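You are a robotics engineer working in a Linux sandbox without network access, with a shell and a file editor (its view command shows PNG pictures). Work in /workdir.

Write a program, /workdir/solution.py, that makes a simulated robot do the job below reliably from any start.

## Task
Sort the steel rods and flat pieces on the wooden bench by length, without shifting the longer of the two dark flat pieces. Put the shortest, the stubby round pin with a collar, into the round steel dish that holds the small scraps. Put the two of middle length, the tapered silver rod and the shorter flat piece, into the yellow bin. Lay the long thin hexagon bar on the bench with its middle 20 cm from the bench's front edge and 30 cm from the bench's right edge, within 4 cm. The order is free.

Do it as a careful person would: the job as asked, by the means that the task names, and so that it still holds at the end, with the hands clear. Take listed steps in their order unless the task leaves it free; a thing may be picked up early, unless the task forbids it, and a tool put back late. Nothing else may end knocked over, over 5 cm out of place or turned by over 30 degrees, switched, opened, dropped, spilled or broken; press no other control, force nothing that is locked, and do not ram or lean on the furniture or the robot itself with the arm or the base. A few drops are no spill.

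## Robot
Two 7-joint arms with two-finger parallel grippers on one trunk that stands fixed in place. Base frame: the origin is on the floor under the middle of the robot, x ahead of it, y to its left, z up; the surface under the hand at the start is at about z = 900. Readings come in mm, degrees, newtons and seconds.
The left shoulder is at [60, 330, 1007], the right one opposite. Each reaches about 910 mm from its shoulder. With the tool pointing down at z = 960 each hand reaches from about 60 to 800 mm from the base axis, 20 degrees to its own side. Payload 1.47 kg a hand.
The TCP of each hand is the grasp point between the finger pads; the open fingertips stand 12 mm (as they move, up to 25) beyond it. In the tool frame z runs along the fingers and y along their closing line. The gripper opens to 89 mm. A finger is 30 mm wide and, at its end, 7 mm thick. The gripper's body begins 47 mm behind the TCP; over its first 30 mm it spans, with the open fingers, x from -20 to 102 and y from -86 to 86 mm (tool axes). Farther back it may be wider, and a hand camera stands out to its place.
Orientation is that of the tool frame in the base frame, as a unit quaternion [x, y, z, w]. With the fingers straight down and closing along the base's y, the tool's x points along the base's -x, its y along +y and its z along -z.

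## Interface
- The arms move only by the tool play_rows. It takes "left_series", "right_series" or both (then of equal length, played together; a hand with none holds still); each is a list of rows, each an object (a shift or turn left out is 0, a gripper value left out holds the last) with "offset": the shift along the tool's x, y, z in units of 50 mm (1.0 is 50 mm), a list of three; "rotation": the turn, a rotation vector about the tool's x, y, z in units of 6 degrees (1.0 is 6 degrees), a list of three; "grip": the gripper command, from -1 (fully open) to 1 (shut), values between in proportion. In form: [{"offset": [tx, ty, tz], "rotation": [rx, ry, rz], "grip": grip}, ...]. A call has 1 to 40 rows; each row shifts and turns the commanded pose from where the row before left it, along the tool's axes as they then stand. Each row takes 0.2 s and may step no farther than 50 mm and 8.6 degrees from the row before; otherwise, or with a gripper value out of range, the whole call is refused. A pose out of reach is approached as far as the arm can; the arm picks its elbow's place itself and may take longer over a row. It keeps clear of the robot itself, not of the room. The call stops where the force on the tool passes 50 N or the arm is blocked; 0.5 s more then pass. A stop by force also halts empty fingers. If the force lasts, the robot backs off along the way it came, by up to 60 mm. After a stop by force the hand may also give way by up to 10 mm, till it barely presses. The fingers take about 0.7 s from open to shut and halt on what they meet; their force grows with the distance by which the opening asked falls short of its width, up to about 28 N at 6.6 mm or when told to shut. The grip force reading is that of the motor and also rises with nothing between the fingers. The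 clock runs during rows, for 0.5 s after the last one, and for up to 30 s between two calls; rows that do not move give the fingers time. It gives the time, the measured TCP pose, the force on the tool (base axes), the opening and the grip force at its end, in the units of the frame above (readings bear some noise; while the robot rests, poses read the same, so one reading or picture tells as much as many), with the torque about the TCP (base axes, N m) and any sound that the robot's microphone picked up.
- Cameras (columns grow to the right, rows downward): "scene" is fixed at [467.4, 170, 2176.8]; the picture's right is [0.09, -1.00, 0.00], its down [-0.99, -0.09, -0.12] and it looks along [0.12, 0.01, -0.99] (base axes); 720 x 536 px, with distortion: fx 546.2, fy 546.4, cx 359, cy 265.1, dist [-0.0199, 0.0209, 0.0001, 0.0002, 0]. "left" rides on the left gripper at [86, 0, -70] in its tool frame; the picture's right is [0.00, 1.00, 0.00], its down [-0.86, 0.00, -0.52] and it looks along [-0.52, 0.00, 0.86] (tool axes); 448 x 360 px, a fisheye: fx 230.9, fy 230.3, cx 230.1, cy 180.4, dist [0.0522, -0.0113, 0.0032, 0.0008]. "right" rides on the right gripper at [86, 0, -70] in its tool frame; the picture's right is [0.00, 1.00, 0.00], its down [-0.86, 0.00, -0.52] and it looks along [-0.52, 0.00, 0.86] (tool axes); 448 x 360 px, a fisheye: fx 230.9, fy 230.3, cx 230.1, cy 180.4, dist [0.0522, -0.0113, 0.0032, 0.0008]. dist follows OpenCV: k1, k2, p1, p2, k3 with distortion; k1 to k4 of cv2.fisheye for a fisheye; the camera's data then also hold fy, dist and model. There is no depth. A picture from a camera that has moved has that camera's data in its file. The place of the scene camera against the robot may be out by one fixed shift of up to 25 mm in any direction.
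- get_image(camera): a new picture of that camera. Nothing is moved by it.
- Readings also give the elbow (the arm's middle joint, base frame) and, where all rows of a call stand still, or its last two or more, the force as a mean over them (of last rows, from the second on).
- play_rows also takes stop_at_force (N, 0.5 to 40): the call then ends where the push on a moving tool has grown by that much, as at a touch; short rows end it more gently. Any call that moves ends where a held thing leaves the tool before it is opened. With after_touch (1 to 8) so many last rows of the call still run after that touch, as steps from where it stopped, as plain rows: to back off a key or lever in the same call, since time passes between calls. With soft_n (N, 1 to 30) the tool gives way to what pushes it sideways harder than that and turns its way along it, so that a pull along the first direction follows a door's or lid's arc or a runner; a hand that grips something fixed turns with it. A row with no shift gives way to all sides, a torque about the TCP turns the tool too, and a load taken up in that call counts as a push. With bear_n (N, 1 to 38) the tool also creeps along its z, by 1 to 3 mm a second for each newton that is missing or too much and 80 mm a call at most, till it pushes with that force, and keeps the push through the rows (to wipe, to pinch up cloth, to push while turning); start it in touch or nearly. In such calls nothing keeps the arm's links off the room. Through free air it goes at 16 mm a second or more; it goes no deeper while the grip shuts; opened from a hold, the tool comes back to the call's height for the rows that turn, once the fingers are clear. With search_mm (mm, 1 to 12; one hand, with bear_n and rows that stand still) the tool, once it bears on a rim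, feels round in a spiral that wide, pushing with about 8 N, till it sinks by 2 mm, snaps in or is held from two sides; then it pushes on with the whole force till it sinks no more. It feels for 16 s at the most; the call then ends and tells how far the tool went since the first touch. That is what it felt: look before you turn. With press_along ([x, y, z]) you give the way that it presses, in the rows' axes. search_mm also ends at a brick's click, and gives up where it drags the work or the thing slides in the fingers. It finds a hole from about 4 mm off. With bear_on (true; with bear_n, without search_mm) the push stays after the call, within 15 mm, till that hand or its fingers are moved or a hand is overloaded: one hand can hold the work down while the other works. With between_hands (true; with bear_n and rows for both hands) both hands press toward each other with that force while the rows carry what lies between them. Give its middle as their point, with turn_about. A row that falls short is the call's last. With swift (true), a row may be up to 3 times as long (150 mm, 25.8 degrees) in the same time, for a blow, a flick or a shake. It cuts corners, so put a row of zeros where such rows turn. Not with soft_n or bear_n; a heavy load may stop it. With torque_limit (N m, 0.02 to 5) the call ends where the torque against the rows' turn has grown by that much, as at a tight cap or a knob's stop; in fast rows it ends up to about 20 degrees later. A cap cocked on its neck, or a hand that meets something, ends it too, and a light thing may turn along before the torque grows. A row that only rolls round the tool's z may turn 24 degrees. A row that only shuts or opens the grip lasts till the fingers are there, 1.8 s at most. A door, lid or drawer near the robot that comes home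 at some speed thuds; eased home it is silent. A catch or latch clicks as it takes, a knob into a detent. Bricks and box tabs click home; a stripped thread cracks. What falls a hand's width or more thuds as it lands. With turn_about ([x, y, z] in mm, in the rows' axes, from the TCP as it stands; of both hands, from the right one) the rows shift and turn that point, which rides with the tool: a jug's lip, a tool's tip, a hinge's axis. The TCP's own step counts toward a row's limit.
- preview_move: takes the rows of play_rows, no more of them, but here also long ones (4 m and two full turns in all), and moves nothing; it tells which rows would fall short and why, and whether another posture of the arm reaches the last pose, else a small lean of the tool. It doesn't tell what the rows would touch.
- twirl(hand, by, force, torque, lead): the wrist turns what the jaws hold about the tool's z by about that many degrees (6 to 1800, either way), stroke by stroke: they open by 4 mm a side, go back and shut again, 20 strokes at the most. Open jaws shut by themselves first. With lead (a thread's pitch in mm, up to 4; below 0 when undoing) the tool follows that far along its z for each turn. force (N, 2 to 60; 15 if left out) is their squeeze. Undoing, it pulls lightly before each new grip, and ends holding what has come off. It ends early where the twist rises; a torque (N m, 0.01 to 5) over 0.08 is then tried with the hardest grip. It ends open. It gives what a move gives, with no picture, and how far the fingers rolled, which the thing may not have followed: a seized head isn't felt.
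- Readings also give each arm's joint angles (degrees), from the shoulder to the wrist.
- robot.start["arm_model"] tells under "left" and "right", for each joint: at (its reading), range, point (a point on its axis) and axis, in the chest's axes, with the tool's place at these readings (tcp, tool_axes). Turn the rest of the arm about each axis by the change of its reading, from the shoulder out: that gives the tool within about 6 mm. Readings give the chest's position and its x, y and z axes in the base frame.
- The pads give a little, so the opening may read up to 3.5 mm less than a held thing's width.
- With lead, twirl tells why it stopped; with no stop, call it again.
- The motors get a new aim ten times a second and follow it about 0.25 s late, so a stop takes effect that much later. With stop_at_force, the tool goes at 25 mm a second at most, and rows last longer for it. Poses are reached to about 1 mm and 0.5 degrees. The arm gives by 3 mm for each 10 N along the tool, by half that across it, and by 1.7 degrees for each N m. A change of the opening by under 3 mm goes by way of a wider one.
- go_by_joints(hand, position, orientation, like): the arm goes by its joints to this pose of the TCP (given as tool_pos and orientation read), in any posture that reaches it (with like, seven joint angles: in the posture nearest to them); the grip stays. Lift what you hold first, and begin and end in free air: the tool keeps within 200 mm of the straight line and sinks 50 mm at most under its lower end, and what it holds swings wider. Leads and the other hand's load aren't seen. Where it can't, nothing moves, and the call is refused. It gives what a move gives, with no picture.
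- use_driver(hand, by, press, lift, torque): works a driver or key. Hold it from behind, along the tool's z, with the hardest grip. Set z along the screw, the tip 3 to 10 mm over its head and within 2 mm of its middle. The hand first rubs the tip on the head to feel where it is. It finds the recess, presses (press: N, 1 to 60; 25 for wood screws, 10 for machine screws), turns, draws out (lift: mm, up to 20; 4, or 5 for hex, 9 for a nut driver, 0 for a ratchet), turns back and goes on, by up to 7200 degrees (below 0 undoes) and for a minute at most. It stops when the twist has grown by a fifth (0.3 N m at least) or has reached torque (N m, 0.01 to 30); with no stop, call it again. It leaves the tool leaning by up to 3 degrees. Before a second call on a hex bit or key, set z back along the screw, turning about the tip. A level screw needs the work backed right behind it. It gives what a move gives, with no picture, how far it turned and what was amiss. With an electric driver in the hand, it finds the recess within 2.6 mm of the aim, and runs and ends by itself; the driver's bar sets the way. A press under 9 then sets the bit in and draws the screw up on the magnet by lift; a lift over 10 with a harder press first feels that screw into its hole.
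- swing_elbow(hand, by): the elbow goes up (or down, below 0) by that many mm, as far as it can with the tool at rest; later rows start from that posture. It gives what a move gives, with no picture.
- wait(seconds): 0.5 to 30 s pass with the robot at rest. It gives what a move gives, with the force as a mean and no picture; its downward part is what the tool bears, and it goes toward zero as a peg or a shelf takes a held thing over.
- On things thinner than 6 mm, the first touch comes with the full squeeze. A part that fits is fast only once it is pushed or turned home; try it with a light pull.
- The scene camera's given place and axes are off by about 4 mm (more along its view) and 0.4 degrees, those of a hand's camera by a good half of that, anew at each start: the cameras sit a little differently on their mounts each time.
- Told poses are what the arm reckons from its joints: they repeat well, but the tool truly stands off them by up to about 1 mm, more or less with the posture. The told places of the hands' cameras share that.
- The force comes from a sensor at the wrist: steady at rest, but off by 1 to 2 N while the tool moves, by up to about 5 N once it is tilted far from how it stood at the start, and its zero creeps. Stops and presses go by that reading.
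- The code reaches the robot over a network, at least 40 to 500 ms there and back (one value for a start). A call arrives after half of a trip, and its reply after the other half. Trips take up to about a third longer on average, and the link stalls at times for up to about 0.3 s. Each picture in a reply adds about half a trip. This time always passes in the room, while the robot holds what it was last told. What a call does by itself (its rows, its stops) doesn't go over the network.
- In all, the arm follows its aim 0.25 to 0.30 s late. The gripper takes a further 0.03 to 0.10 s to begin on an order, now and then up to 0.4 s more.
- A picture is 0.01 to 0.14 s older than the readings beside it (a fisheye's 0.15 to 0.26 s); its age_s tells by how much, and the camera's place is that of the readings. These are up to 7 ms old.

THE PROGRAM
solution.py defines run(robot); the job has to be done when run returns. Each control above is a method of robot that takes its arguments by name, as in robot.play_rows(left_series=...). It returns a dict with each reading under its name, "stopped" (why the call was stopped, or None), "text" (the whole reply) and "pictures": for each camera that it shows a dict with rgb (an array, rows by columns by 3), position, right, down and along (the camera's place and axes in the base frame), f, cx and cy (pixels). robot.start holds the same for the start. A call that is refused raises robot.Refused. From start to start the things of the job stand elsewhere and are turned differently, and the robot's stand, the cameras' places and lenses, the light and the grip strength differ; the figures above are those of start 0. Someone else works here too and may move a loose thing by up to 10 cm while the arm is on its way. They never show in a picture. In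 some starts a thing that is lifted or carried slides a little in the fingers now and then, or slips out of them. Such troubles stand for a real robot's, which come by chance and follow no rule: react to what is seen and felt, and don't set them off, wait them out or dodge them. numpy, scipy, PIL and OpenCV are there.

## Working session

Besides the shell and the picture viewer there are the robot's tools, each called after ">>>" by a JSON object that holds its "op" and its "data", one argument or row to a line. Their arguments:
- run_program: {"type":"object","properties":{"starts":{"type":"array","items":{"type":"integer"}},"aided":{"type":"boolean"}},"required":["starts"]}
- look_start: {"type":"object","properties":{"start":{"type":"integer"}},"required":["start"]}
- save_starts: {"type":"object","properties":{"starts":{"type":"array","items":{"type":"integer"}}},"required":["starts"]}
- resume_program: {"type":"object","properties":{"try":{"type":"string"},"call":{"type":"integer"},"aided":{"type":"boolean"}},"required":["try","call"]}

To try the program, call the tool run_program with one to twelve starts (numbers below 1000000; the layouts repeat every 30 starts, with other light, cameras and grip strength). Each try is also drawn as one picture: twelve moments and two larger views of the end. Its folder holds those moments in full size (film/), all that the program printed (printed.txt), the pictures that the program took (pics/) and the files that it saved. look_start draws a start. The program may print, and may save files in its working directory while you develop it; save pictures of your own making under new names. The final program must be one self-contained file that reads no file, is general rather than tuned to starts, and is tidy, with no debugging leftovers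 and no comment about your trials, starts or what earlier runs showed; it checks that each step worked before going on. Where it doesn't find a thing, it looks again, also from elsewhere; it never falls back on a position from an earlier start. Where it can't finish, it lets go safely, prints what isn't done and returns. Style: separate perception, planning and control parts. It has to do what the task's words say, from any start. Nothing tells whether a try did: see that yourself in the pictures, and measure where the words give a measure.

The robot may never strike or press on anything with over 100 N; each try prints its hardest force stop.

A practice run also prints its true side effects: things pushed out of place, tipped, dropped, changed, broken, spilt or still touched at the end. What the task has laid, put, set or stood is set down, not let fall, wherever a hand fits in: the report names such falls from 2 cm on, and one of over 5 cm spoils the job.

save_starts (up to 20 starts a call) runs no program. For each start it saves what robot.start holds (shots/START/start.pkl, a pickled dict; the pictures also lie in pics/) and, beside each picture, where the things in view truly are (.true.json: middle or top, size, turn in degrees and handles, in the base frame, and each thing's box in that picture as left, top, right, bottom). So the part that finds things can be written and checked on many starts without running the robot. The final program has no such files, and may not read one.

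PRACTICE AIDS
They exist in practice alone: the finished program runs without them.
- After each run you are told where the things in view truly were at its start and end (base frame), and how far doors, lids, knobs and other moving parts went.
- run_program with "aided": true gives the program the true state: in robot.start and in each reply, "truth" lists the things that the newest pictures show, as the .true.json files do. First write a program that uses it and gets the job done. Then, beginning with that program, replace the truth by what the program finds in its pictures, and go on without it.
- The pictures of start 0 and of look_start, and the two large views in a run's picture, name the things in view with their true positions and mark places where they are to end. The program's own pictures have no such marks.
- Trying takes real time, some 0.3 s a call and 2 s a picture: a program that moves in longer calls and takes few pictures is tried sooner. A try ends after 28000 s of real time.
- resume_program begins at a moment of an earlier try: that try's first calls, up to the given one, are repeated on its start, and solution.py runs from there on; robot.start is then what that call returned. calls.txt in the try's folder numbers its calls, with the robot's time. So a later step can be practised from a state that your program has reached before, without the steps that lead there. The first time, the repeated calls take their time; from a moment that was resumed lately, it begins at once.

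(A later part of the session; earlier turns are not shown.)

```bash
cd /workdir; sed -n 1,520p src/p1_perception.py
```

```text
# ======================================================================================
# Perception
# ======================================================================================

def loft(rings, sides, axis=2):
    """Corners of a body whose sections, at (place, radius), are regular polygons."""
    angles = np.linspace(0, 2 * np.pi, sides, endpoint=False)
    corners = [(r * np.sin(a), r * np.cos(a), place) for place, r in rings for a in angles]
    return np.roll(corners, axis - 2, axis=1)


def slab(xs, ys, zs):
    return np.array(list(product(xs, ys, zs)), float)


def hand_parts(opening):
    """Corners of the parts of a gripper that its camera sees, the two fingertips first."""
    tip, pad = fingertip(opening) - 2.3, opening / 2
    parts = [slab((-15, 15), (pad, pad + 7), (tip - 34, tip)),
             slab((-14, 14), (pad, pad + 11), (tip - 44, tip - 15)),
             np.vstack([slab((-14, 14), (pad + 2, pad + 16), (tip - 48, tip - 36)),
                        slab((-10, 10), (20, 54 + 0.41 * opening), (-55, -38 - 0.2 * opening))])]
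    return [part * (1, sign, 1) for part in parts for sign in (1, -1)] + [slab((-30, 21), (-50, 50), (-70, -47))]


def blur(image, sigma):
    return cv2.GaussianBlur(image, (0, 0), sigma)


def sample(image, pixels):
    """Values of an image at a list or a grid of pixel places."""
    places = pixels.reshape(len(pixels), -1, 2).astype(np.float32)
    return cv2.remap(image, places, None, cv2.INTER_LINEAR).reshape(pixels.shape[:-1] + image.shape[2:])


class Outline:
    """The visible form of a thing: convex parts, and points along their edges. The first part
    of a hollow thing hides nothing."""

    def __init__(self, *parts, spacing=4.0, hollow=False):
        self.parts, self.hollow = parts, hollow
        hulls = [ConvexHull(part) for part in parts]
        self.faces = [np.unique(hull.equations.round(5), axis=0) for hull in hulls[hollow:]]
        edges = []
        for hull in hulls:
            for face, neighbours in enumerate(hull.neighbors):
                for other in neighbours[neighbours > face]:
                    normals = hull.equations[[face, other], :3]
                    if normals[0] @ normals[1] < 0.9999:
                        a, b = hull.points[np.intersect1d(*hull.simplices[[face, other]])]
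                        count = int(np.linalg.norm(b - a) / spacing) + 1
                        edges += [(a + (i + 0.5) / count * (b - a), (b - a) / count, *normals)
                                  for i in range(count)]
        self.points, self.steps, self.left, self.right = np.swapaxes(edges, 0, 1)
        self.sharp = (self.left * self.right).sum(axis=1) < 0.7
        self.middle = (self.points.min(axis=0) + self.points.max(axis=0)) / 2
        self.radius = np.linalg.norm(self.points - self.middle, axis=1).max() + 2

    def hides(self, eye, points):
        """Which points lie behind or within the thing; all is given in its own frame."""
        hidden = np.zeros(len(points), bool)
        near_by = np.linalg.norm(np.cross(unit(points - eye), self.middle - eye), axis=1) < self.radius
        for faces in self.faces if near_by.any() else ():
            near = faces[:, :3] @ eye + faces[:, 3] + 0.2
            far = points[near_by] @ faces[:, :3].T + faces[:, 3] + 0.2
            crossing = near / (near - far + 1e-12)
            enter = np.where(near > 0, np.where(far > 0, 2.0, crossing), 0.0).max(axis=1)
            hidden[near_by] |= enter < np.where((near <= 0) & (far > 0), crossing, 1.0).min(axis=1)
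        return hidden

    def edges(self, eye):
        """Points, steps and weights of the edges that show from a place in the thing's own frame.
        A crease counts less than a silhouette."""
        left, right = ((unit(eye - self.points) * normals).sum(axis=1) for normals in (self.left, self.right))
        weights = np.where(left * right < 0, 1.0, self.sharp * np.clip(np.minimum(left, right), 0, 0.4))
        shown = np.flatnonzero(weights)
        if len(self.parts) > 1:
            shown = shown[~self.hides(eye, self.points[shown])]
        return self.points[shown], self.steps[shown], weights[shown]


OUTLINES = {
    PIN: Outline(loft([(0, 22), (8, 22), (12, 12.5)], 20), loft([(10, 12.5), (90, 12.5)], 20),
                 loft([(88, 18), (103, 18), (107, 11), (109, 2)], 20)),
    ROD: Outline(loft([(-90, 15.5), (-20, 15.5)], 6, axis=0), loft([(-21, 6.6), (90, 5.4)], 12, axis=0)),
    SHORT_FLAT: Outline(slab((-110, 110), (-14.6, 14.6), (-5, 5))),
    LONG_FLAT: Outline(slab((-150, 150), (-22.5, 22.5), (-4, 4))),
    HEX_BAR: Outline(loft([(-180, 11), (180, 11)], 6, axis=0)),
    DISH: Outline(loft([(0, 62), (DISH_RIM, 75)], 32), loft([(DISH_FLOOR - 1, 60), (DISH_FLOOR, 62)], 32),
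                  hollow=True),
    BIN: Outline(*(slab((-113, 115), (70 * side, 73 * side), (0, BIN_RIM)) for side in (1, -1)),
                 *(slab((112, 117), (62.5 * side, 72 * side), (1, BIN_RIM)) for side in (1, -1)),
                 slab((-113, -110), (-73, 73), (0, BIN_RIM)), slab((113, 117), (-72, 72), (0, 69)),
                 slab((-112, 115), (-72, 72), (0.5, 1.5)), spacing=6.0),
}

# How a thing may rest on the bench, and how it is then looked for from above: its pose before it
# is turned and shifted, the span of turns that differ, the heights at which groups of its parts
# show, the play of the fit (three shifts, three turns), and other poses that look much the same.
Posture = namedtuple("Posture", "rest span levels play variants")
LYING, STANDING = (20, 20, 6, 0, 4, 10), (20, 20, 0, 0, 0, 0)


def propped(half_length):
    """With either end resting on something."""
    return [shift(0.36 * half_length * Z) @ turn(Y, slope) for slope in (-21, 21)]


POSTURES = {
    BIN: [Posture(np.eye(4), 180, [(BIN_RIM, [0, 1])], (30, 30, 1, 0, 0, 15), [turn(Z, 180)])],
    LONG_FLAT: [Posture(shift(4 * Z), 180, [(8, [0])], (20, 20, 0, 0, 0, 10), [])],
    DISH: [Posture(np.eye(4), 1, [(DISH_RIM, [0]), (DISH_FLOOR, [1])], STANDING, [])],
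    HEX_BAR: [Posture(shift(9.5 * Z), 180, [(14, [0])], LYING, [])],
    SHORT_FLAT: [Posture(shift(5 * Z), 180, [(14, [0])], LYING, propped(110))],
    ROD: [Posture(shift(14 * Z), 360, [(14, [0]), (14, [1])], LYING, propped(90))],
    PIN: [Posture(np.eye(4), 1, [(103, [2]), (8, [0])], STANDING, []),
          Posture(PIN_LYING, 360, [(22, [0]), (22, [1]), (22, [2])], LYING, propped(60))],
}


class View:
    """A picture of a hand's camera, in the measures that set steel and yellow apart from wood."""

    def __init__(self, picture, side, tool, width):
        self.side, self.tool, self.width = side, tool, width
        self.eye = self.told_eye = np.array(picture["position"], float)
        self.axes = unit(np.array([picture[key] for key in ("right", "down", "along")], float))
        self.focal = np.array([picture["f"], picture["fy"]])
        self.centre = np.array([picture["cx"], picture["cy"]])
        self.lens = np.r_[picture["dist"][::-1], 1.0]
        rgb = picture["rgb"].astype(np.float32)
        red, green, blue = np.moveaxis(np.log(blur(rgb, 1.0) + 5), 2, 0)
        warmth = red - blue
        self.warmth = warmth - np.median(warmth[(warmth > 0.58) & (warmth < 1.0)])
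        light = np.log(blur(rgb[..., 1], 0.7) + 8)
        grey = np.where(self.warmth < -1.0, np.float32(-1), np.clip((-self.warmth - 0.06) / 0.18, 0, 1))
        yellow = np.clip((green - blue - 0.72) / 0.4, 0, 1)
        # Two measures in units of a clear edge, and how much the colour is that of the material;
        # below zero it is one that the material never shows.
        self.layers = {"steel": np.dstack([light / 0.3, np.minimum(self.warmth, 0.6) / 0.08, grey]),
                       "yellow": np.dstack([0 * light, yellow / 0.25, yellow])}
        self.open = np.ones(light.shape, np.float32)

    def pixels(self, points):
        seen = (points - self.eye) @ self.axes.T
        across = np.hypot(seen[..., 0], seen[..., 1]) + 1e-9
        angle = np.arctan2(across, seen[..., 2])
        stretch = angle * np.polyval(self.lens, np.minimum(angle, 1.6) ** 2) / across
        return self.centre + self.focal * seen[..., :2] * stretch[..., None]

    def without(self, solids, margin):
        """The open part of the picture, less some convex solids given by their corners."""
        mask = np.ones_like(self.open)
        for corners in solids:
            rays = unit(corners - self.eye)
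            middle = unit(rays.mean(axis=0))
            if middle @ self.axes[2] > 0:
                plane = (rays / np.maximum(rays @ middle, 0.05)[:, None]) @ self.axes[:2].T
                ring = corners[cv2.convexHull(plane.astype(np.float32), returnPoints=False)[:, 0]]
                border = np.linspace(ring, np.roll(ring, -1, axis=0), 12, axis=1).reshape(-1, 3)
                cv2.fillPoly(mask, [self.pixels(border).round().astype(np.int32)], 0.0)
        return self.open * cv2.erode(mask, np.ones((2 * margin + 1,) * 2))

    def adjust(self, error):
        """Take out the error of the camera's mount, and mask the hand and the picture's dark rim."""
        self.eye = self.told_eye - self.tool[:3, :3] @ error
        inner = np.zeros_like(self.open)
        cv2.circle(inner, np.round(self.centre).astype(int), round(1.08 * self.focal[0]), 1.0, -1)
        self.open = np.pad(inner[4:-4, 4:-4], 4)
        self.open = self.without([carry(self.tool, part) for part in hand_parts(self.width)], 3)


def middle_of(name, pose):
    return carry(pose, OUTLINES[name].middle[None])[0]


def posture_of(name, pose):
    return POSTURES[name][0 if upright(pose) else -1]


def pivot_of(name, pose):
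    """A level frame in the middle of a thing, with x along it."""
    return shift(middle_of(name, pose)) @ turn(Z, bearing(long_axis(name, pose)))


def layer_of(name):
    return "yellow" if name == BIN else "steel"


def nudge(amounts):
    """The pose of a small shift and turn, given as six numbers."""
    pose = shift(amounts[:3])
    pose[:3, :3] = Rotation.from_rotvec(amounts[3:], degrees=True).as_matrix()
    return pose


class Match:
    """The edges that a thing would show at a pose, and the contrast found across them."""

    STEP = 0.75     # pixels between the samples across an edge

    def __init__(self, outline, pose, views, others=(), layer="steel", reach=4.0):
        count = round(reach / self.STEP)
        across = np.arange(-count - 6, count + 7) * self.STEP
        self.pose, self.offsets, self.seen = pose, across[6:-6], []
        tones, lengths = [np.zeros((0, len(across), 3))], [[]]
        for view in views:
            if not sample(view.open, view.pixels(carry(pose, outline.points[::12]))).any():
                continue
            points, steps, weights = outline.edges(local(pose, view.eye))
            points, steps = carry(pose, points), steps @ pose[:3, :3].T
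            pixels = view.pixels(points)
            along = view.pixels(points + steps) - pixels
            normals = unit(along[:, ::-1] * (1, -1))
            shown = sample(view.open, pixels) > 0.5
            if layer == "yellow":       # a colour shows the silhouette only
                around = view.without([carry(pose, part) for part in outline.parts], 0)
                shown &= np.maximum(*(sample(around, pixels + side * normals) for side in (-1.5, 1.5))) > 0.5
            for other, where in others:
                shown[shown] = ~other.hides(local(where, view.eye), local(where, points[shown]))
            if shown.any():
                points, pixels, normals = points[shown], pixels[shown], normals[shown]
                tones.append(sample(view.layers[layer], pixels[:, None] + across[:, None] * normals[:, None]))
                lengths.append(weights[shown] * np.linalg.norm(along[shown], axis=1))
                self.seen.append((view, points, pixels, normals))
        tones, self.lengths = np.vstack(tones), np.concatenate(lengths)
        contrast = np.linalg.norm(tones[:, 4:, :2] - tones[:, :-4, :2], axis=2)
        peaked = (contrast / (ndimage.maximum_filter1d(contrast, 7, axis=1) + 1e-6))[:, 4:-4] ** 4
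        # The soft edge of a shadow has as much contrast just beside it.
        crisp = np.clip(contrast[:, 4:-4] - np.minimum(contrast[:, :-8], contrast[:, 8:]), 0, None) / 0.7
        plausible = np.minimum(tones[:, 8:-4, 2], tones[:, 4:-8, 2]) > -0.5
        self.evidence = plausible * peaked * crisp ** 2 / (1 + crisp ** 2)
        self.length = self.lengths.sum()
        in_place = self.evidence[:, np.abs(self.offsets) < 1.0].max(axis=1)
        self.support = in_place @ self.lengths / (self.length + 1e-6)

    def correction(self, pivot, play, done):
        """The small move about a pivot that lays the edges best on the contrast. Play is the
        usual size of each of its six parts, of which some is already done."""
        moves = np.array([pivot @ nudge(amounts) @ inverse(pivot) for amounts in 0.1 * np.eye(6)])
        rates = 10 * np.vstack([((view.pixels(carry(moves, points)) - pixels) * normals).sum(axis=2).T
                                for view, points, pixels, normals in self.seen])
        stiffness, amounts = 1 / (np.square(play) + 1e-6), np.zeros(6)
        for spread in np.geomspace(self.offsets[-1] / 2, 1.0, 8):
            likely = self.evidence * np.exp(-0.5 * ((self.offsets - (rates @ amounts)[:, None]) / spread) ** 2)
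            total = likely.sum(axis=1) + 1e-9
            weights = total / (total + 0.5) * self.lengths / (40 * spread)
            amounts = np.linalg.solve(rates.T @ (weights[:, None] * rates) + np.diag(stiffness),
                                      rates.T @ (weights * (likely @ self.offsets) / total) - stiffness * done)
        return amounts


def fit(outline, pose, pivot, play, views, others=(), layer="steel", reaches=(9, 5, 4)):
    """Move a pose, within its play about a pivot, until the outline lies on the edges seen."""
    held, done = inverse(pivot) @ pose, np.zeros(6)
    for reach in reaches:
        match = Match(outline, pivot @ nudge(done) @ held, views, others, layer, reach)
        if not match.seen:
            return match
        done += match.correction(pivot @ nudge(done), play, done)
    return Match(outline, pivot @ nudge(done) @ held, views, others, layer)


def edge_field(tones):
    """Edges of an image as vectors at twice their angle, so that their sense does not count."""
    dx, dy = (np.atleast_3d(cv2.Sobel(tones, cv2.CV_32F, *order) / 4) for order in ((1, 0), (0, 1)))
    field = np.dstack([(dx * dx - dy * dy).sum(axis=2), (2 * dx * dy).sum(axis=2)])
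    return field / (1 + np.linalg.norm(field, axis=2, keepdims=True))


class Chart:
    """Views laid onto level planes over a patch of the bench, to search it as from above."""

    CELL = 3.0

    def __init__(self, views, low, high):
        self.views = views
        xs, ys = (np.arange(a, b, self.CELL) for a, b in zip(low[:2], high[:2]))
        self.places = np.dstack([*np.meshgrid(xs, ys), np.full((len(ys), len(xs)), BENCH_Z)])

    def level(self, height, layer, masks):
        """Edge field and colour at a height, as the mean of the views, where their masks are open."""
        total = np.zeros(self.places.shape[:2] + (4,), np.float32)
        points = self.places + height * Z
        for view, mask in zip(self.views, masks):
            pixels = view.pixels(points)
            tones = sample(view.layers[layer], pixels)
            weights = unit(view.eye - points)[..., 2:] ** 3 * (sample(mask, pixels) > 0.5)[..., None]
            total += weights * np.dstack([edge_field(tones[..., :2]), tones[..., 2:].clip(0), np.ones_like(weights)])
        total[..., 2] -= 0.3 * total[..., 3]
        return total[..., :3] / (total[..., 3:] + 0.15)

    def stencil(self, corners, size):
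        """What the chart shows of a convex part: its edge field, and colour within but not around."""
        inside = np.zeros((3 * size, 3 * size), np.float32)
        outline = cv2.convexHull((corners[:, :2] * 3 / self.CELL + 3 * (size // 2) + 1).round().astype(np.int32))
        inside = cv2.resize(cv2.fillConvexPoly(inside, outline, 1.0), (size, size), interpolation=cv2.INTER_AREA)
        return np.dstack([edge_field(2 * blur(inside, 0.8)), 2 * (inside - blur(inside, 3.0))])

    def guesses(self, name, posture, masks, count):
        """The likeliest places and turns of a thing, as poses on the bench top."""
        outline = OUTLINES[name]
        levels = {height: self.level(height, layer_of(name), masks) for height, _ in posture.levels}
        size = 2 * int(np.linalg.norm(carry(posture.rest, outline.points)[:, :2], axis=1).max() / self.CELL + 8) + 1
        yaws, scores = np.arange(0, posture.span, 540 / outline.radius), []
        for yaw in yaws:
            stencils = dict.fromkeys(levels, 0)
            for height, chosen in posture.levels:
                corners = carry(turn(Z, yaw) @ posture.rest, np.vstack([outline.parts[i] for i in chosen]))
                stencils[height] = stencils[height] + self.stencil(corners, size)
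            scores.append(sum(cv2.matchTemplate(np.pad(levels[height], ((size // 2,) * 2,) * 2 + ((0, 0),)),
                                                stencils[height], cv2.TM_CCORR) for height in levels))
        scores = np.array(scores)
        peaks = np.argwhere(scores == ndimage.maximum_filter(scores, (7, 9, 9), mode="wrap"))
        peaks = peaks[np.argsort(-scores[tuple(peaks.T)])[:count]]
        return [shift(self.places[row, column]) @ turn(Z, yaws[i]) for i, row, column in peaks]


class Sight:
    """Keeps the layout up to date from the pictures of the hands' cameras."""

    FINGERTIPS = Outline(*hand_parts(FULL_OPENING)[:2], spacing=1.5)
    CHANCE = 0.40       # support that edges of other things may give
    FAMILIAR = 0.06     # support that is added for a thing where it last was
    SURE = 1.8          # least significance for a thing to count as seen
    CHANGED = 0.28      # gain in support from which a load counts as having moved in the fingers

    def __init__(self, layout):
        self.layout = layout
        self.mount_errors = {"left": [], "right": []}

    def view(self, picture, side, tool, width):
        """Prepare a picture. Where it shows the open fingers, they tell how its camera sits."""
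        view, errors = View(picture, side, tool, width), self.mount_errors[side]
        if width > FULL_OPENING - 1.5:
            match = fit(self.FINGERTIPS, tool, tool, (3, 3, 3, 0, 0, 0), [view], reaches=(12, 6, 4))
            errors.append(local(tool, match.pose[:3, 3]))
        self.adjust([view])
        return view

    def adjust(self, views):
        for view in views:
            view.adjust(np.median(self.mount_errors[view.side] or [np.zeros(3)], axis=0))

    def find_bench(self, views):
        """The front and the right edge are the innermost long lines on these sides."""
        def innermost(places, strengths):
            last = np.flatnonzero(strengths >= max(0.5 * strengths.max(), 0.25))
            return places[last[-1]] - 1.5 * Chart.CELL if len(last) else None

        chart = Chart(views, (60, -1000), (850, 600))
        lines = chart.level(0, "steel", [view.open for view in views])[..., 0]
        xs, ys = chart.places[0, :, 0], chart.places[:, 0, 1]
        front = innermost(xs[xs < 550], np.median(lines[ys > -500][:, xs < 550], axis=0))
        if front is None:
            return False
        along = (xs > front + 10) & (xs < front + 320)
        right = innermost(ys[ys < -480], -lines[ys < -480][:, along].mean(axis=1))
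        if right is not None:
            self.layout.corner = np.array([front, right, BENCH_Z])
        return right is not None

    def known(self, but=None):
        return [(OUTLINES[name], pose) for name, pose in self.layout.poses.items() if name != but]

    def merit(self, match):
        return (match.support - self.CHANCE) * match.length

    def possible(self, name, pose):
        """Whether a thing could be there: over the bench, and not within another one."""
        shape = SHAPES[name]
        core = carry(pose, (shape.skin() + np.roll(shape.skin(), 2, axis=0)) / 2)
        x, y, _ = middle_of(name, pose) - self.layout.corner
        overlaps = [SHAPES[other].distance(local(where, core)) < -1
                    for other, where in self.layout.poses.items() if other not in (name, BIN, DISH)]
        return 0 < x < BENCH_DEPTH and y > 0 and np.any(overlaps or [[False]], axis=0).mean() < 0.2

    def perches(self, name):
        """Poses in which a chart would not show a piece: in its container, or the rod along a flat piece."""
        known, postures = self.layout.poses, POSTURES[name]
        if name == PIN and DISH in known:
            floor = known[DISH] @ shift(DISH_FLOOR * Z)
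            yield from (floor @ shift((x, y, 0)) for x, y in product((-20, 0, 20), repeat=2))
            yield from (floor @ shift(5 * Z) @ turn(Z, yaw) @ postures[1].rest for yaw in range(0, 360, 20))
        if name in (SHORT_FLAT, ROD) and BIN in known:
            for (y, yaw), facing in product([(y, 0) for y in range(-48, 49, 16)] + [(0, -18), (0, 18)],
                                            range(0, postures[0].span, 180)):
                yield known[BIN] @ shift((0, y, BIN_FLOOR)) @ turn(Z, yaw + facing) @ postures[0].rest
        for flat in (SHORT_FLAT, LONG_FLAT) if name == ROD else ():
            for along, facing in product((-20, 0, 20), (0, 180)) if flat in known else ():
                yield known[flat] @ shift((along, 0, SHAPES[flat].high[2])) @ turn(Z, facing) @ postures[0].rest

    def note(self, name, pose):
        """Record where a thing is. A piece that is nearly flat on the ground, or sunk into it,
        lies flat on it."""
        posture, pivot = posture_of(name, pose), pivot_of(name, pose)
        ground = (*pivot[:2, 3], self.layout.ground(pivot[:3, 3]))
        flat = shift(ground) @ turn(Z, bearing(pivot[:3, 0])) @ posture.rest
        nearly = pose[2, 3] - flat[2, 3] < 5 and apart(flat, pose)[1] < 3
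        self.layout.poses[name] = flat if posture.play == LYING and nearly else pose

    def locate(self, name, chart):
        """Look for a thing on a chart and where it last was; note where it is, or forget it."""
        outline, others = OUTLINES[name], self.known(but=name)
        solids = [carry(pose, part) for other, pose in others if not other.hollow for part in other.parts]
        masks = [view.without(solids, 2) for view in chart.views]
        starts = [(place @ variant @ posture.rest, place, posture.play) for posture in POSTURES[name]
                  for rank, place in enumerate(chart.guesses(name, posture, masks, 8))
                  for variant in [np.eye(4)] + posture.variants * (rank < 4)]
        before = self.layout.poses.pop(name, None)
        starts += [(pose, pivot_of(name, pose), np.multiply(posture_of(name, pose).play, 0.5))
                   for pose in [*self.perches(name), before] if pose is not None]
        best, best_significance = None, self.SURE
        for pose, pivot, play in starts:
            reaches = (22, 9, 4) if name == BIN else (9, 5, 4)
            match = fit(outline, pose, pivot, play, chart.views, others, layer_of(name), reaches)
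            familiar = pose is before
            significance = (match.support + familiar * self.FAMILIAR - self.CHANCE) * np.sqrt(match.length)
            if significance > best_significance and match.length > 150 and (familiar or self.possible(name, match.pose)):
                best, best_significance = match.pose, significance
        if best is not None:
            self.note(name, best)

    def survey(self, views):
        """Find all things anew."""
        self.adjust(views)
        chart = Chart(views, self.layout.corner - 10, self.layout.corner + (BENCH_DEPTH - 8, BENCH_LENGTH, 0))
        for name in POSTURES:
            self.locate(name, chart)
        self.map_clutter(views)

    def in_place(self, view, name, load):
        """Whether the bin or the dish, partly hidden by the load, still stands where it did; if so,
        a close view tells its place more exactly."""
        before = self.layout.poses[name]
        others = self.known(but=name) + [(OUTLINES[load.name], view.tool @ load.hold)]
        match = fit(OUTLINES[name], before, pivot_of(name, before), (3, 3, 0, 0, 0, 1.5), [view], others,
                    layer_of(name), reaches=(12, 6, 4))
        still = match.support > self.CHANCE and apart(match.pose, before)[0] < 9
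        if still:
            self.layout.poses[name] = match.pose
        return still

    def confirm(self, view, name):
        """Whether a piece still is where it was rather than along or beside that place; if so,
        a close view tells its place more exactly."""
        before = self.layout.poses[name]
        pivot, found = pivot_of(name, before), []
        offsets = [x * X for x in range(-98, 99, 14)] + [y * Y for y in (-30, -20, -10, -4, 4, 10, 20, 30)]
        for offset in offsets:
            start = pivot @ shift(offset)
            match = fit(OUTLINES[name], start @ inverse(pivot) @ before, start, (4, 5, 0.7, 0, 0.3, 3), [view],
                        self.known(but=name), reaches=(12, 6, 4))
            distance, angle = apart(match.pose, before)
            familiar = distance < 9 and angle < 4
            found.append((self.merit(match) + familiar * self.FAMILIAR * match.length - distance / 2, familiar, match))
        _, familiar, match = max(found, key=lambda entry: entry[0])
        still = familiar and match.support > self.CHANCE and match.length > 200
        if still:
            self.layout.poses[name] = match.pose
        return still

    def in_hand(self, view, load):
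        """How the load sits now. It counts as having slid along or swung between the pads only
        if that explains the picture much better."""
        name = load.name
        pads = shift((0, 0, 12.0 if name == PIN else load.hold[2, 3]))
        along = long_axis(name, load.hold) * (1, 0, 1)

        def tried(slide, swing, play):
            hold = pads @ turn(Y, swing) @ inverse(pads) @ shift(slide * along) @ load.hold
            return fit(OUTLINES[name], view.tool @ hold, view.tool @ pads, play, [view], reaches=(14, 6, 4))

        def plausibility(match):
            distance, angle = apart(match.pose, view.tool @ load.hold)
            return self.merit(match) - (1 if name == PIN else 4) * distance - 2 * angle

        changes = product(range(-36, 13, 6), range(-24, 25, 6)) if name == PIN else product(range(-24, 25, 8), (-8, 0, 8))
        play = (3, 1, 3, 1, 3 if name == PIN else 1, 1)
        best = max((tried(slide, swing, play) for slide, swing in changes), key=plausibility)
        changed = plausibility(best) > 0 and best.support - tried(0, 0, (2, 1, 2, 1, 1, 1)).support > self.CHANGED
        return load._replace(hold=inverse(view.tool) @ best.pose) if changed else load

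    def map_clutter(self, views):
        """Whatever else stands on the bench fills the space where no view shows bare wood."""
        cell, origin = 10.0, self.layout.corner
        points = origin + cell * np.moveaxis(np.indices((66, 150, 27)), 0, -1)
        bare, strange = np.zeros((2, *points.shape[:3]), bool)
        solids = [carry(pose, part) for outline, pose in self.known() for part in outline.parts]
        for view in views:
            pixels = view.pixels(points)
            shown = sample(view.without(solids, 3), pixels) > 0.5
            wooden = np.abs(sample(blur(view.warmth, 1.5), pixels)) < 0.15
            bare |= shown & wooden
            strange |= shown & ~wooden
        filled = strange & ~bare
        footprints = ndimage.binary_opening(filled[:, :, :3].all(axis=2) & (points[..., 0, 0] < origin[0] + 620), np.ones((3, 3)))
        filled &= ndimage.binary_dilation(footprints, iterations=2)[..., None] & (points[..., 2] < BENCH_Z + 155)
        distances = ndimage.distance_transform_edt(~filled) * cell - cell / 2 if filled.any() else None
        self.layout.clutter = None if distances is None else (origin, cell, distances)
```

```bash
cd /workdir; cat src/p2_plan.py
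```

```text
# ======================================================================================
# Planning
# ======================================================================================

WANTED_ROOM = np.array([8.0, 15.0, 20.0, 35.0, 8.0])    # by group of spheres
TRAVEL_ROOM, EDGE_ROOM, LIFT = 30.0, 100.0, 40.0
SIDES = {"left": 1, "right": -1}
GOALS = {PIN: DISH, SHORT_FLAT: BIN, ROD: BIN, HEX_BAR: None}
NUDGE_LEAN, NUDGE_BACK, NUDGE_OUT = 8.0, 7.0, 4.0

Load = namedtuple("Load", "name hold width")            # hold: the piece's pose in the tool frame
Grasp = namedtuple("Grasp", "hover tool opening load cost")
Placing = namedtuple("Placing", "path opening way_out cost")    # path: from hovering to resting
Route = namedtuple("Route", "out across joints into")   # straight out, across by the joints, straight in
Plan = namedtuple("Plan", "side grasp final cost")      # final: goal, not a stop on the way


def close(a, b):
    distance, angle = apart(a, b)
    return distance < 14 and angle < 7


def alike(name, a, b):
    """Whether two poses of a piece offer much the same grasps."""
    return np.linalg.norm(a[:3, 3] - b[:3, 3]) < 60 and long_axis(name, a) @ long_axis(name, b) > 0.85


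def detour(pose, near):
    if near is None or close(pose, near):
        return 0.0
    return 0.8 + apart(pose, near)[1] / 300


def rest_pose(side):
    return tool_pose((270, 560 * SIDES[side], 1220), 40 * SIDES[side], 10)


def survey_row(x, height, tilt, variant):
    """Tool poses that hold the cameras over a line along the bench, each turned halfway from
    ahead to outward. The variants stand a little apart."""
    dx, dy = ((0, 0), (-35, 50), (-15, -50))[variant % 3]
    row = []
    for side, y in (("left", 150), ("left", 460), ("right", -150), ("right", -450)):
        eye = np.array([x + dx, y + dy, BENCH_Z + height])
        heading = bearing(eye - 330 * SIDES[side] * Y) / 2
        row.append((side, tool_pose(eye, heading, tilt) @ shift(-CAMERA_MOUNT)))
    return row


class Arm:
    """Joint model of one arm. It works with the elbow up, the third joint at zero."""

    LINK_RADII = np.array([60, 60, 60, 62, 60, 52, 46, 44, 48, 48], float)

    def __init__(self, start, side):
        model = start["arm_model"][side]
        chest = shift(start["chest position"])
        chest[:3, :3] = np.array(start["chest axes"]).T
        self.reference = np.array(model["at"])
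        self.points = carry(chest, np.array(model["point"]))
        self.axes = unit(np.array(model["axis"]) @ chest[:3, :3].T)
        tool = shift(model["tcp"])
        tool[:3, :3] = Rotation.from_matrix(np.array(model["tool_axes"]).T).as_matrix()
        self.tool = chest @ tool
        self.shoulder = self.points[0]
        self.sense = np.sign(self.axes[0, 2])

    def chain(self, joints):
        """Tool poses, joint points and joint axes for rows of joint angles."""
        moved = np.tile(np.eye(4), (len(joints), 1, 1))
        points, axes = [], []
        for point, axis, angle in zip(self.points, self.axes, np.radians(joints - self.reference).T):
            points.append(moved[:, :3, :3] @ point + moved[:, :3, 3])
            axes.append(moved[:, :3, :3] @ axis)
            cross = np.cross(np.eye(3), axis)
            step = np.tile(np.eye(4), (len(joints), 1, 1))
            step[:, :3, :3] += (np.sin(angle)[:, None, None] * cross
                                + (1 - np.cos(angle))[:, None, None] * (cross @ cross))
            step[:, :3, 3] = point - step[:, :3, :3] @ point
            moved = moved @ step
        return moved @ self.tool, np.stack(points, axis=1), np.stack(axes, axis=1)

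    def solve(self, tools):
        """Joint angles for tool poses, and whether each is reached well within the limits."""
        azimuth = bearing(tools[:, :3, 3] - 245 * tools[:, :3, 2] - self.shoulder)
        joints = np.tile([0.0, 10, 0, 85, 0, 60, 0], (len(tools), 1))
        joints[:, 0] = self.sense * azimuth
        joints[:, 6] = -self.sense * wrapped(bearing(tools[:, :3, 1]) + 90 - azimuth)
        free, busy = [0, 1, 3, 4, 5, 6], np.arange(len(tools))
        for _ in range(25):
            reached, points, axes = self.chain(joints[busy])
            twist = Rotation.from_matrix(tools[busy, :3, :3] @ reached[:, :3, :3].transpose(0, 2, 1))
            error = np.hstack([tools[busy, :3, 3] - reached[:, :3, 3], 200 * twist.as_rotvec()])
            columns = np.dstack([np.cross(axes, reached[:, None, :3, 3] - points), 200 * axes])[:, free]
            step = np.linalg.solve(columns @ columns.transpose(0, 2, 1) + 9 * np.eye(6),
                                   columns @ error[..., None])[..., 0]
            step = np.degrees(step) / np.maximum(1, np.abs(step).max(axis=1, keepdims=True) / 0.4)
            joints[np.ix_(busy, free)] += step
            busy = busy[np.linalg.norm(error, axis=1) > 0.1]
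            if not len(busy):
                break
        joints[:, 6] = wrapped(joints[:, 6])
        good = np.all((joints > [-130, -100, -1, 36, -85, -15, -160])
                      & (joints < [130, 95, 1, 165, 85, 165, 160]), axis=1)
        good[busy] = False
        return joints, good

    def links(self, joints):
        """Centres of the spheres that cover the arm from the shoulder to the wrist."""
        tools, points, _ = self.chain(joints)
        shoulder, upper, elbow, wrist = (points[:, i] for i in (1, 2, 3, 4))
        behind = tools[:, :3, 3] - 235 * tools[:, :3, 2]
        centres = [shoulder + share * (upper - shoulder) for share in (0.3, 0.6, 0.9)]
        centres += [elbow + share * (wrist - elbow) for share in (0, 0.2, 0.4, 0.6, 0.8, 1)]
        return np.stack(centres + [(wrist + behind) / 2], axis=1)


class Planner:
    """Chooses grasps, placings and routes that keep the arms clear of the layout."""

    def __init__(self, arms, layout):
        self.arms, self.layout = arms, layout
        self.failed = []        # tool poses of grasps that did not work

    # ---- clearance -------------------------------------------------------------------

    def room(self, side, tools, joints, opening, load=None, without=(), touching=False):
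        """Clearance of each group of spheres at each pose; touching frees fingers and load
        from the bench top."""
        spheres = hand_spheres(opening)
        if load is not None:
            skin = carry(load.hold, SHAPES[load.name].skin())
            spheres = np.vstack([spheres, np.c_[skin, np.zeros(len(skin)), np.full(len(skin), LOAD)]])
            without = (load.name, *without)
        arm = self.arms[side]
        centres = np.hstack([carry(tools, spheres[:, :3]), arm.links(joints)])
        radii = np.r_[spheres[:, 3], arm.LINK_RADII]
        groups = np.r_[spheres[:, 4], np.full(len(arm.LINK_RADII), LINKS)]
        height = centres[..., 2] - BENCH_Z
        if touching:
            height[:, (groups == FINGERS) | (groups == LOAD)] = np.inf
        gaps = np.minimum(self.layout.distance(centres, without, horizon=100.0), height) - radii
        return np.stack([gaps[:, groups == group].min(axis=1, initial=99.0) for group in range(5)], axis=1)

    def rate(self, side, paths, opening, load=None, without=()):
        """Cost of each of several equally long tool paths; infinite if it cannot be done."""
        paths = np.asarray(paths)
        count, length = paths.shape[:2]
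        joints, good = self.arms[side].solve(paths.reshape(-1, 4, 4))
        joints = joints.reshape(count, length, 7)
        good = good.reshape(count, length).all(axis=1) & (np.ptp(joints[..., 6], axis=1) < 90)
        costs = np.full(count, np.inf)
        if good.any():
            joints = joints[good]
            room = self.room(side, paths[good].reshape(-1, 4, 4), joints.reshape(-1, 7),
                             opening, load, without, touching=True)
            room = room.reshape(-1, length, 5).min(axis=1)
            strain = np.stack([(55 - joints[..., 3]) / 19, (np.abs(joints[..., 4]) - 25) / 40,
                               (18 - joints[..., 5]) / 18, (np.abs(joints[..., 6]) - 135) / 25],
                              axis=-1).max(axis=1)
            cost = 4 * (np.clip(1 - room / WANTED_ROOM, 0, None) ** 2).sum(axis=1)
            cost += (np.clip(strain, 0, None) ** 2).sum(axis=1)
            costs[good] = np.where(room.min(axis=1) > 0, cost, np.inf)
        return costs

    # ---- viewpoints ------------------------------------------------------------------

    def close_views(self, place):
        """Up to three clear tool poses, well apart, from which a camera sees a place closely."""
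        options = []
        for side, arm in self.arms.items():
            outward = bearing(place - arm.shoulder)
            tools = [shift((*place[:2], BENCH_Z + height)) @ turn(Z, outward + swing) @ shift(-back * X)
                     @ tool_pose((0, 0, 0), 0, 23 + np.degrees(np.arctan2(back, height))) @ shift(-CAMERA_MOUNT)
                     for swing, back, height in product((0, -30, 30), (0, 80, 160, 240), (270, 330))]
            for tool, cost in zip(tools, self.rate(side, [[tool] for tool in tools], FULL_OPENING)):
                eye = carry(tool, CAMERA_MOUNT[None])[0]
                options.append((cost + np.linalg.norm(eye - place) / 200, side, tool, eye))
        chosen = []
        for cost, side, tool, eye in sorted(options, key=lambda option: option[0]):
            if cost < 3 and all(np.linalg.norm((eye - other)[:2]) > 70 for _, _, other in chosen):
                chosen.append((side, tool, eye))
        return [(side, tool) for side, tool, _ in chosen[:3]]

    # ---- grasps ----------------------------------------------------------------------

    def standing_pin_grasps(self, side):
        """Round the shaft, under the head, or by the head itself, from any side."""
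        foot = self.layout.poses[PIN][:3, 3]
        outward = bearing(foot - self.arms[side].shoulder)
        styles = [(tilt, (tilt - 65) / 2, height, 25.0, 0.0)
                  for tilt, height in product((40, 45, 50, 55, 60, 65), (43, 55))]
        styles += [(tilt, -5 * np.sin(np.radians(tilt)), 95 + 5 * np.cos(np.radians(tilt)), 36.0, 1.0)
                   for tilt in (0, 20, 35, 45, 55, 62)]
        for tilt, ahead, height, width, cost in styles:
            relative = tool_pose((ahead, 0, height), 0, tilt)
            for swing in (0, -12, 12, -25, 25, -40, 40, -55, 55) + (-90, 90) * (tilt == 0):
                tool = shift(foot) @ turn(Z, outward + swing) @ relative
                for hover in (tool @ shift(-80 * Z), shift(75 * Z) @ tool @ shift(-25 * Z)):
                    yield Grasp(hover, tool, 58.0, Load(PIN, inverse(relative), width),
                                cost + (swing / 60) ** 2)

    def styles(self, name):
        """Ways to take a lying piece: which way the camera faces, the tool's lean along the piece
        and across it, the offset from the centre of mass, and the cost."""
        if name == PIN:
            leans = [(1, tilt, 0) for tilt in (-30, -38, -45)] + list(product((1, -1), (0, 38, 45, 52), (0,)))
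            leans += product((1, -1), (-30, -15, 0, 15, 30, 45), (-24, -12, 12, 24))
            return [(flip, tilt, roll, flip * tilt / 6 - 1, 0.5 * (tilt != 0) + abs(roll) / 8)
                    for flip, tilt, roll in leans]
        styles = []
        offsets = {SHORT_FLAT: (13, -13), ROD: (0, -8), HEX_BAR: (0,)}[name]
        for flip, tilt, offset in product((1, -1), (0, 7, -7, 14, -14, 22, -22), offsets):
            out_of_view = name == SHORT_FLAT and flip * offset < 0      # the end under the camera
            awkward = 0.3 * (flip < 0) + 0.2 * (offset != 0) if name == ROD else 0.0
            styles.append((flip, tilt, 0, offset, (tilt / 22) ** 2 + 1.5 * out_of_view + awkward))
        return styles

    def lying_grasps(self, name):
        """From above and across the piece, with the fingers as deep round it as the ground allows."""
        pose, piece = self.layout.poses[name], PIECES[name]
        axis, centre = long_axis(name, pose), centre_of(name, pose)
        for (flip, tilt, roll, offset, cost), (gap, shallow) in product(self.styles(name), ((13, 0), (7, 0), (7, 5))):
            if roll and (gap, shallow) != (7, 0):
                continue
            point = centre + offset * axis
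            plumb = tool_pose(point, bearing(flip * axis)) @ turn(X, roll)
            tool = plumb @ turn(Y, tilt)
            tips = slab((-15, 15), np.multiply((-1, 1), piece.width / 2 + gap + 7), [fingertip(piece.width)])
            lowest = max(point[2] - piece.depth - abs(roll) / 8, self.layout.ground(centre) + 1.5) + shallow
            tool = tool @ shift((lowest - carry(tool, tips)[:, 2].min()) / tool[2, 2] * Z)
            yield Grasp(shift(-65 * plumb[:3, 2]) @ tool, tool, piece.width + 2 * gap,
                        Load(name, inverse(tool) @ pose, piece.width), cost + shallow / 2)

    def grasps(self, side, name, near=None):
        """The possible grasps of a piece where it lies, the best first; those that start near
        a given pose are favoured."""
        standing = name == PIN and upright(self.layout.poses[PIN])
        options = list(self.standing_pin_grasps(side) if standing else self.lying_grasps(name))
        rated = []
        for opening in {grasp.opening for grasp in options}:
            batch = [grasp for grasp in options if grasp.opening == opening]
            paths = [[*line(grasp.hover, grasp.tool, 4), shift(LIFT * Z) @ grasp.tool] for grasp in batch]
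            for grasp, cost in zip(batch, self.rate(side, paths, opening)):
                if np.isfinite(cost):
                    cost += detour(grasp.hover, near) + 1.5 * sum(close(grasp.tool, tool) for tool in self.failed)
                    rated.append(grasp._replace(cost=grasp.cost + cost))
        return sorted(rated, key=lambda grasp: grasp.cost)

    # ---- placings --------------------------------------------------------------------

    def bin_paths(self, load):
        """Poses of a piece on its way into the bin. The flat piece is nearly as long as the
        bin, so it goes in one end first and is levelled inside."""
        frame = self.layout.poses[BIN]
        other = ROD if load.name == SHORT_FLAT else SHORT_FLAT
        floor = BIN_FLOOR + self.layout.inside(other, BIN) * 2 * SHAPES[other].high[2]
        end, half = SHAPES[load.name].high[[0, 2]]
        for facing in (0, 180):
            if load.name == ROD:
                for along in (0, -8, 8):
                    heights = np.r_[np.linspace(BIN_RIM + 22, floor + 22, 4), floor] + half
                    yield [frame @ shift((along, 0, z)) @ turn(Z, facing) for z in heights], abs(along) / 40
                continue
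            for sense, slope in product((-1, 1), (20, 14)):
                foot = shift((-sense * end, 0, half)) @ turn(Z, facing)
                stages = [(BIN_RIM + 20, 15, slope), (BIN_RIM - 25, 14, slope), (floor + 55, 6, slope),
                          (floor + 16, 1.5, slope), (floor + 12, 1.5, slope / 2), (floor + 12, 2, 0), (floor, 2, 0)]
                path = []
                for z, gap, angle in stages:
                    gap += 2 * half * np.sin(np.radians(angle))
                    corner = shift((sense * (BIN_INNER_END - gap), 0, z)) @ turn(Y, sense * angle)
                    path.append(frame @ corner @ foot)
                yield path, 0.4 * (sense > 0) + 0.5 * (slope < 20)

    def standing_at(self, side, load, place, swing):
        """Pose of the held pin standing at a place, with the tool pointing outward."""
        fingers = load.hold[2, :3] + 0.01 * load.hold[0, :3]
        return shift(place) @ turn(Z, bearing(place - self.arms[side].shoulder) + swing - bearing(fingers))

    def lying_at(self, load, place, yaw):
        """Pose of the held piece lying at a place, with the tool over it."""
        if load.name != PIN:
            return shift(place + SHAPES[load.name].high[2] * Z) @ turn(Z, yaw)
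        return shift(place) @ turn(Z, yaw) @ PIN_LYING @ turn(Z, -bearing(load.hold[2, :3]))

    def dish_paths(self, side, load):
        """Poses of the pin, standing or lying, on its way into the dish: in low from the front,
        because of the shelf."""
        floor = self.layout.poses[DISH][:3, 3] + DISH_FLOOR * Z
        over = DISH_RIM - DISH_FLOOR + 10
        for swing in (0, -8, 8, -16, 16, -25, 25):
            outward = bearing(floor - self.arms[side].shoulder) + swing
            inward = -turn(Z, outward)[:3, 0]
            standing = self.standing_at(side, load, floor, swing)
            lying = self.lying_at(load, floor, outward + 180 * (load.hold[2, 2] < 0))
            for rest, inside in ((standing, [(15, 21), (0, 18)]), (lying, [(0, over), (0, 20)])):
                stages = [(115, over + 5), (75, over), (34, over), *inside, (0, 0)]
                yield [shift(back * inward + up * Z) @ rest for back, up in stages], (swing / 25) ** 2

    def nudges(self, side, load, resting):
        """Tool poses and strokes, as far as they can be done: the pin, leaning a little, goes out
        from the middle of the dish and pushes scraps aside with the low edge of its collar."""
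        foot = (resting @ load.hold)[:3, 3]
        lean_of_tool = np.hypot(resting[0, 2], resting[1, 2])
        nudges = []
        for ahead, aside in np.array([(1, 1), (-1, -1), (1, -1), (-1, 1)]) * NUDGE_LEAN / np.sqrt(2):
            tool = resting @ turn(Y, -ahead) @ turn(Z, aside / max(lean_of_tool, 0.4))
            pin = tool @ load.hold
            way = unit(pin[:3, 2] * (1, 1, 0))
            start = shift(foot - pin[:3, 3] - NUDGE_BACK * way + 3 * Z) @ tool
            nudges.append((start, (NUDGE_BACK + NUDGE_OUT) * way))
        paths = [[shift(16 * Z) @ start, shift(stroke) @ start] for start, stroke in nudges]
        costs = self.rate(side, paths, load.width, load)
        return [nudge for nudge, cost in zip(nudges, costs) if np.isfinite(cost)]

    def bench_paths(self, side, load, spots, near):
        """Poses of a piece that is set down on the bench top at one of the spots."""
        present = load.hold if near is None else near @ load.hold
        yaws = bearing(long_axis(load.name, present)) + np.arange(0, 360, 15 if len(spots) == 1 else 45)
        for spot, cost in spots:
            rests = [self.lying_at(load, spot, yaw) for yaw in yaws]
            rests += [self.standing_at(side, load, spot, swing) for swing in (0, -25, 25) if load.name == PIN]
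            for rest in rests:
                x, y, _ = (carry(rest, SHAPES[load.name].skin()) - self.layout.corner).T
                if x.min() > 10 and y.min() > 10:
                    yield [shift(z * Z) @ rest for z in (45, 12, 0)], cost + 0.3 * (x.min() < 40)

    def free_spots(self, load, near):
        """Open places of the bench top: right under the load, and where both arms reach."""
        grid = np.array([(x, y, BENCH_Z) for x in np.arange(self.layout.corner[0] + EDGE_ROOM, 720, 40)
                         for y in np.arange(-280, 330, 40)])
        room = self.layout.distance(grid + 10 * Z, without=(load.name,), horizon=150.0)
        reach = np.max([np.linalg.norm((grid - arm.shoulder)[:, :2], axis=1) for arm in self.arms.values()], axis=0)
        costs = (1 - room / 150) * 3 + np.clip(reach - 650, 0, None) / 60
        spots = []
        if near is not None:
            below = np.array([*middle_of(load.name, near @ load.hold)[:2], BENCH_Z])
            costs += np.linalg.norm(grid - below, axis=1) / 200
            spots.append((below, 0.0))
        return spots + [(grid[i], costs[i]) for i in np.argsort(costs)[:24]]

    def ranked(self, side, load, options, near, without=()):
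        """The tool paths that can carry a load along the given paths, with costs, the best first."""
        options = [(np.array(path) @ inverse(load.hold), cost) for path, cost in options]
        costs = self.rate(side, [path for path, _ in options], load.width, load, without) if options else []
        options = [(path, cost + more + detour(path[0], near))
                   for (path, cost), more in zip(options, costs) if np.isfinite(more)]
        return sorted(options, key=lambda option: option[1])

    def in_the_open(self, load, path, cost):
        """A placing with room round it: the fingers open wide and leave the way they fit."""
        if load.name == PIN:
            opening, way = (58.0, 80) if upright(path[-1] @ load.hold) else (load.width + 14, 60)
            return Placing(path, opening, [path[-1] @ shift(-way * Z)], cost)
        return Placing(path, load.width + 20, [shift(65 * Z) @ path[-1]], cost)

    def placing(self, side, load, near=None):
        """The best way to put a held piece at its goal."""
        if load.name == HEX_BAR:
            options = self.bench_paths(side, load, [(self.layout.bar_place(), 0.0)], near)
        else:
            options = self.dish_paths(side, load) if load.name == PIN else self.bin_paths(load)
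        without = [name for name in PIECES if self.layout.inside(name, BIN)]
        for path, cost in self.ranked(side, load, options, near, without):
            if GOALS[load.name] == BIN:
                return Placing(path, load.width + 8, [shift((path[0, 2, 3] - path[-1, 2, 3]) * Z) @ path[-1]], cost)
            if load.name == PIN and upright(path[-1] @ load.hold):
                return Placing(path, 58.0, path[::-1], cost + 0.4 * (4 - len(self.nudges(side, load, path[-1]))))
            return self.in_the_open(load, path, cost)
        return None

    def stopover(self, side, load, near):
        """The best way to set a held piece down at a free spot, counting what it will cost to
        take it from there to its goal."""
        name, tried = load.name, []
        for path, cost in self.ranked(side, load, self.bench_paths(side, load, self.free_spots(load, near), near), near):
            pose = path[-1] @ load.hold
            if any(alike(name, pose, other) for _, other, _ in tried):
                continue
            self.layout.poses[name] = pose
            onward = self.direct_plan(name, self.all_grasps(name, SIDES))
            del self.layout.poses[name]
            tried.append((cost + (50 if onward is None else onward.cost), pose, self.in_the_open(load, path, cost)))
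            if len(tried) == 10 or onward is not None and onward.cost < 8:
                break
        return min(tried, key=lambda entry: entry[0])[2] if tried else None

    # ---- plans -----------------------------------------------------------------------

    def all_grasps(self, name, sides, near=None):
        return {side: self.grasps(side, name, near) for side in sides}

    def direct_plan(self, name, grasps):
        """The best hand and grasp to take a piece to its goal."""
        best = None
        for side in grasps if GOALS[name] in (None, *self.layout.poses) else ():
            placings = {}
            for grasp in grasps[side]:
                if best is not None and grasp.cost >= best.cost:
                    break
                key = grasp.load.hold.round(2).tobytes()
                if key not in placings:
                    placings[key] = self.placing(side, grasp.load)
                if placings[key] and (best is None or grasp.cost + placings[key].cost < best.cost):
                    best = Plan(side, grasp, True, grasp.cost + placings[key].cost)
        return best

    def plan(self, name, sides=tuple(SIDES), near=None):
        """The best hand and grasp to take a piece to its goal, or else to a stopover."""
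        grasps = self.all_grasps(name, sides, near)
        firsts = [Plan(side, found[0], False, found[0].cost) for side, found in grasps.items() if found]
        return self.direct_plan(name, grasps) or min(firsts, key=lambda plan: plan.cost, default=None)

    # ---- routes ----------------------------------------------------------------------

    def off_the_edge(self, side, tool, load):
        """The way of a load from near the front edge to farther over the bench, as far as it is clear."""
        wanted = self.layout.corner[0] + EDGE_ROOM - (tool @ load.hold)[0, 3]
        for step in np.arange(wanted, 10, -15):
            path = line(tool, shift(step * X) @ tool, 5)
            if self.rate(side, [path], load.width, load)[0] < 0.5:
                return path[-1:]
        return []

    def exits(self, side, tool, opening, load):
        """Short straight ways up and inward from a pose: (length, room, poses, last joints)."""
        arm = self.arms[side]
        inward = unit((arm.shoulder - tool[:3, 3]) * (1, 1, 0))
        found = []
        for up, back in product((0, 35, 70, 120, 180), (0, 50, 130)):
            poses = line(tool, shift(up * Z + back * inward) @ tool, 6)
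            if back and load is not None and poses[-1, 0, 3] < self.layout.corner[0] + 40:
                continue        # a load stays over the bench
            joints, good = arm.solve(poses)
            if good[1:].all() or up + back == 0:
                room = self.room(side, poses, joints, opening, load).min(axis=1)
                found.append((np.hypot(up, back), room, poses, joints[-1]))
        return found

    def route(self, side, start, wrist, goal, opening, load=None):
        """A clear route between two tool poses. The wrist angle tells which way round the hand
        may turn."""
        arm = self.arms[side]
        if not arm.solve(goal[None])[1][0]:
            return None
        outs, ins = (self.exits(side, end, opening, load) for end in (start, goal))
        wanted = min(TRAVEL_ROOM, outs[0][1][0] - 2, ins[0][1][0] - 2)
        best, best_room = None, min(wanted, 4.0)
        for out, into in sorted(product(outs, ins), key=lambda pair: pair[0][0] + pair[1][0]):
            room = min(out[1].min(), into[1].min())
            if room <= best_room and room < wanted:
                continue
            first = out[3].copy()
            first[6] = wrist + wrapped(first[6] - wrist)
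            count = int(np.abs(into[3] - first).max() / 3) + 4
            joints = np.linspace(first, into[3], count)
            poses = arm.chain(joints)[0]
            poses[0], poses[-1] = out[2][-1], into[2][-1]
            across = self.room(side, poses, joints, opening, load).min(axis=1)
            away = np.minimum(*(np.linalg.norm(poses[:, :3, 3] - end[:3, 3], axis=1) for end in (start, goal)))
            shortfall = np.minimum(wanted + away / 5, TRAVEL_ROOM) - across
            room = min(room, wanted - shortfall.max())
            route = Route(out[2], poses, joints, into[2][::-1])
            if room >= wanted:
                return route
            if room > best_room:
                best, best_room = route, room
        return best
```

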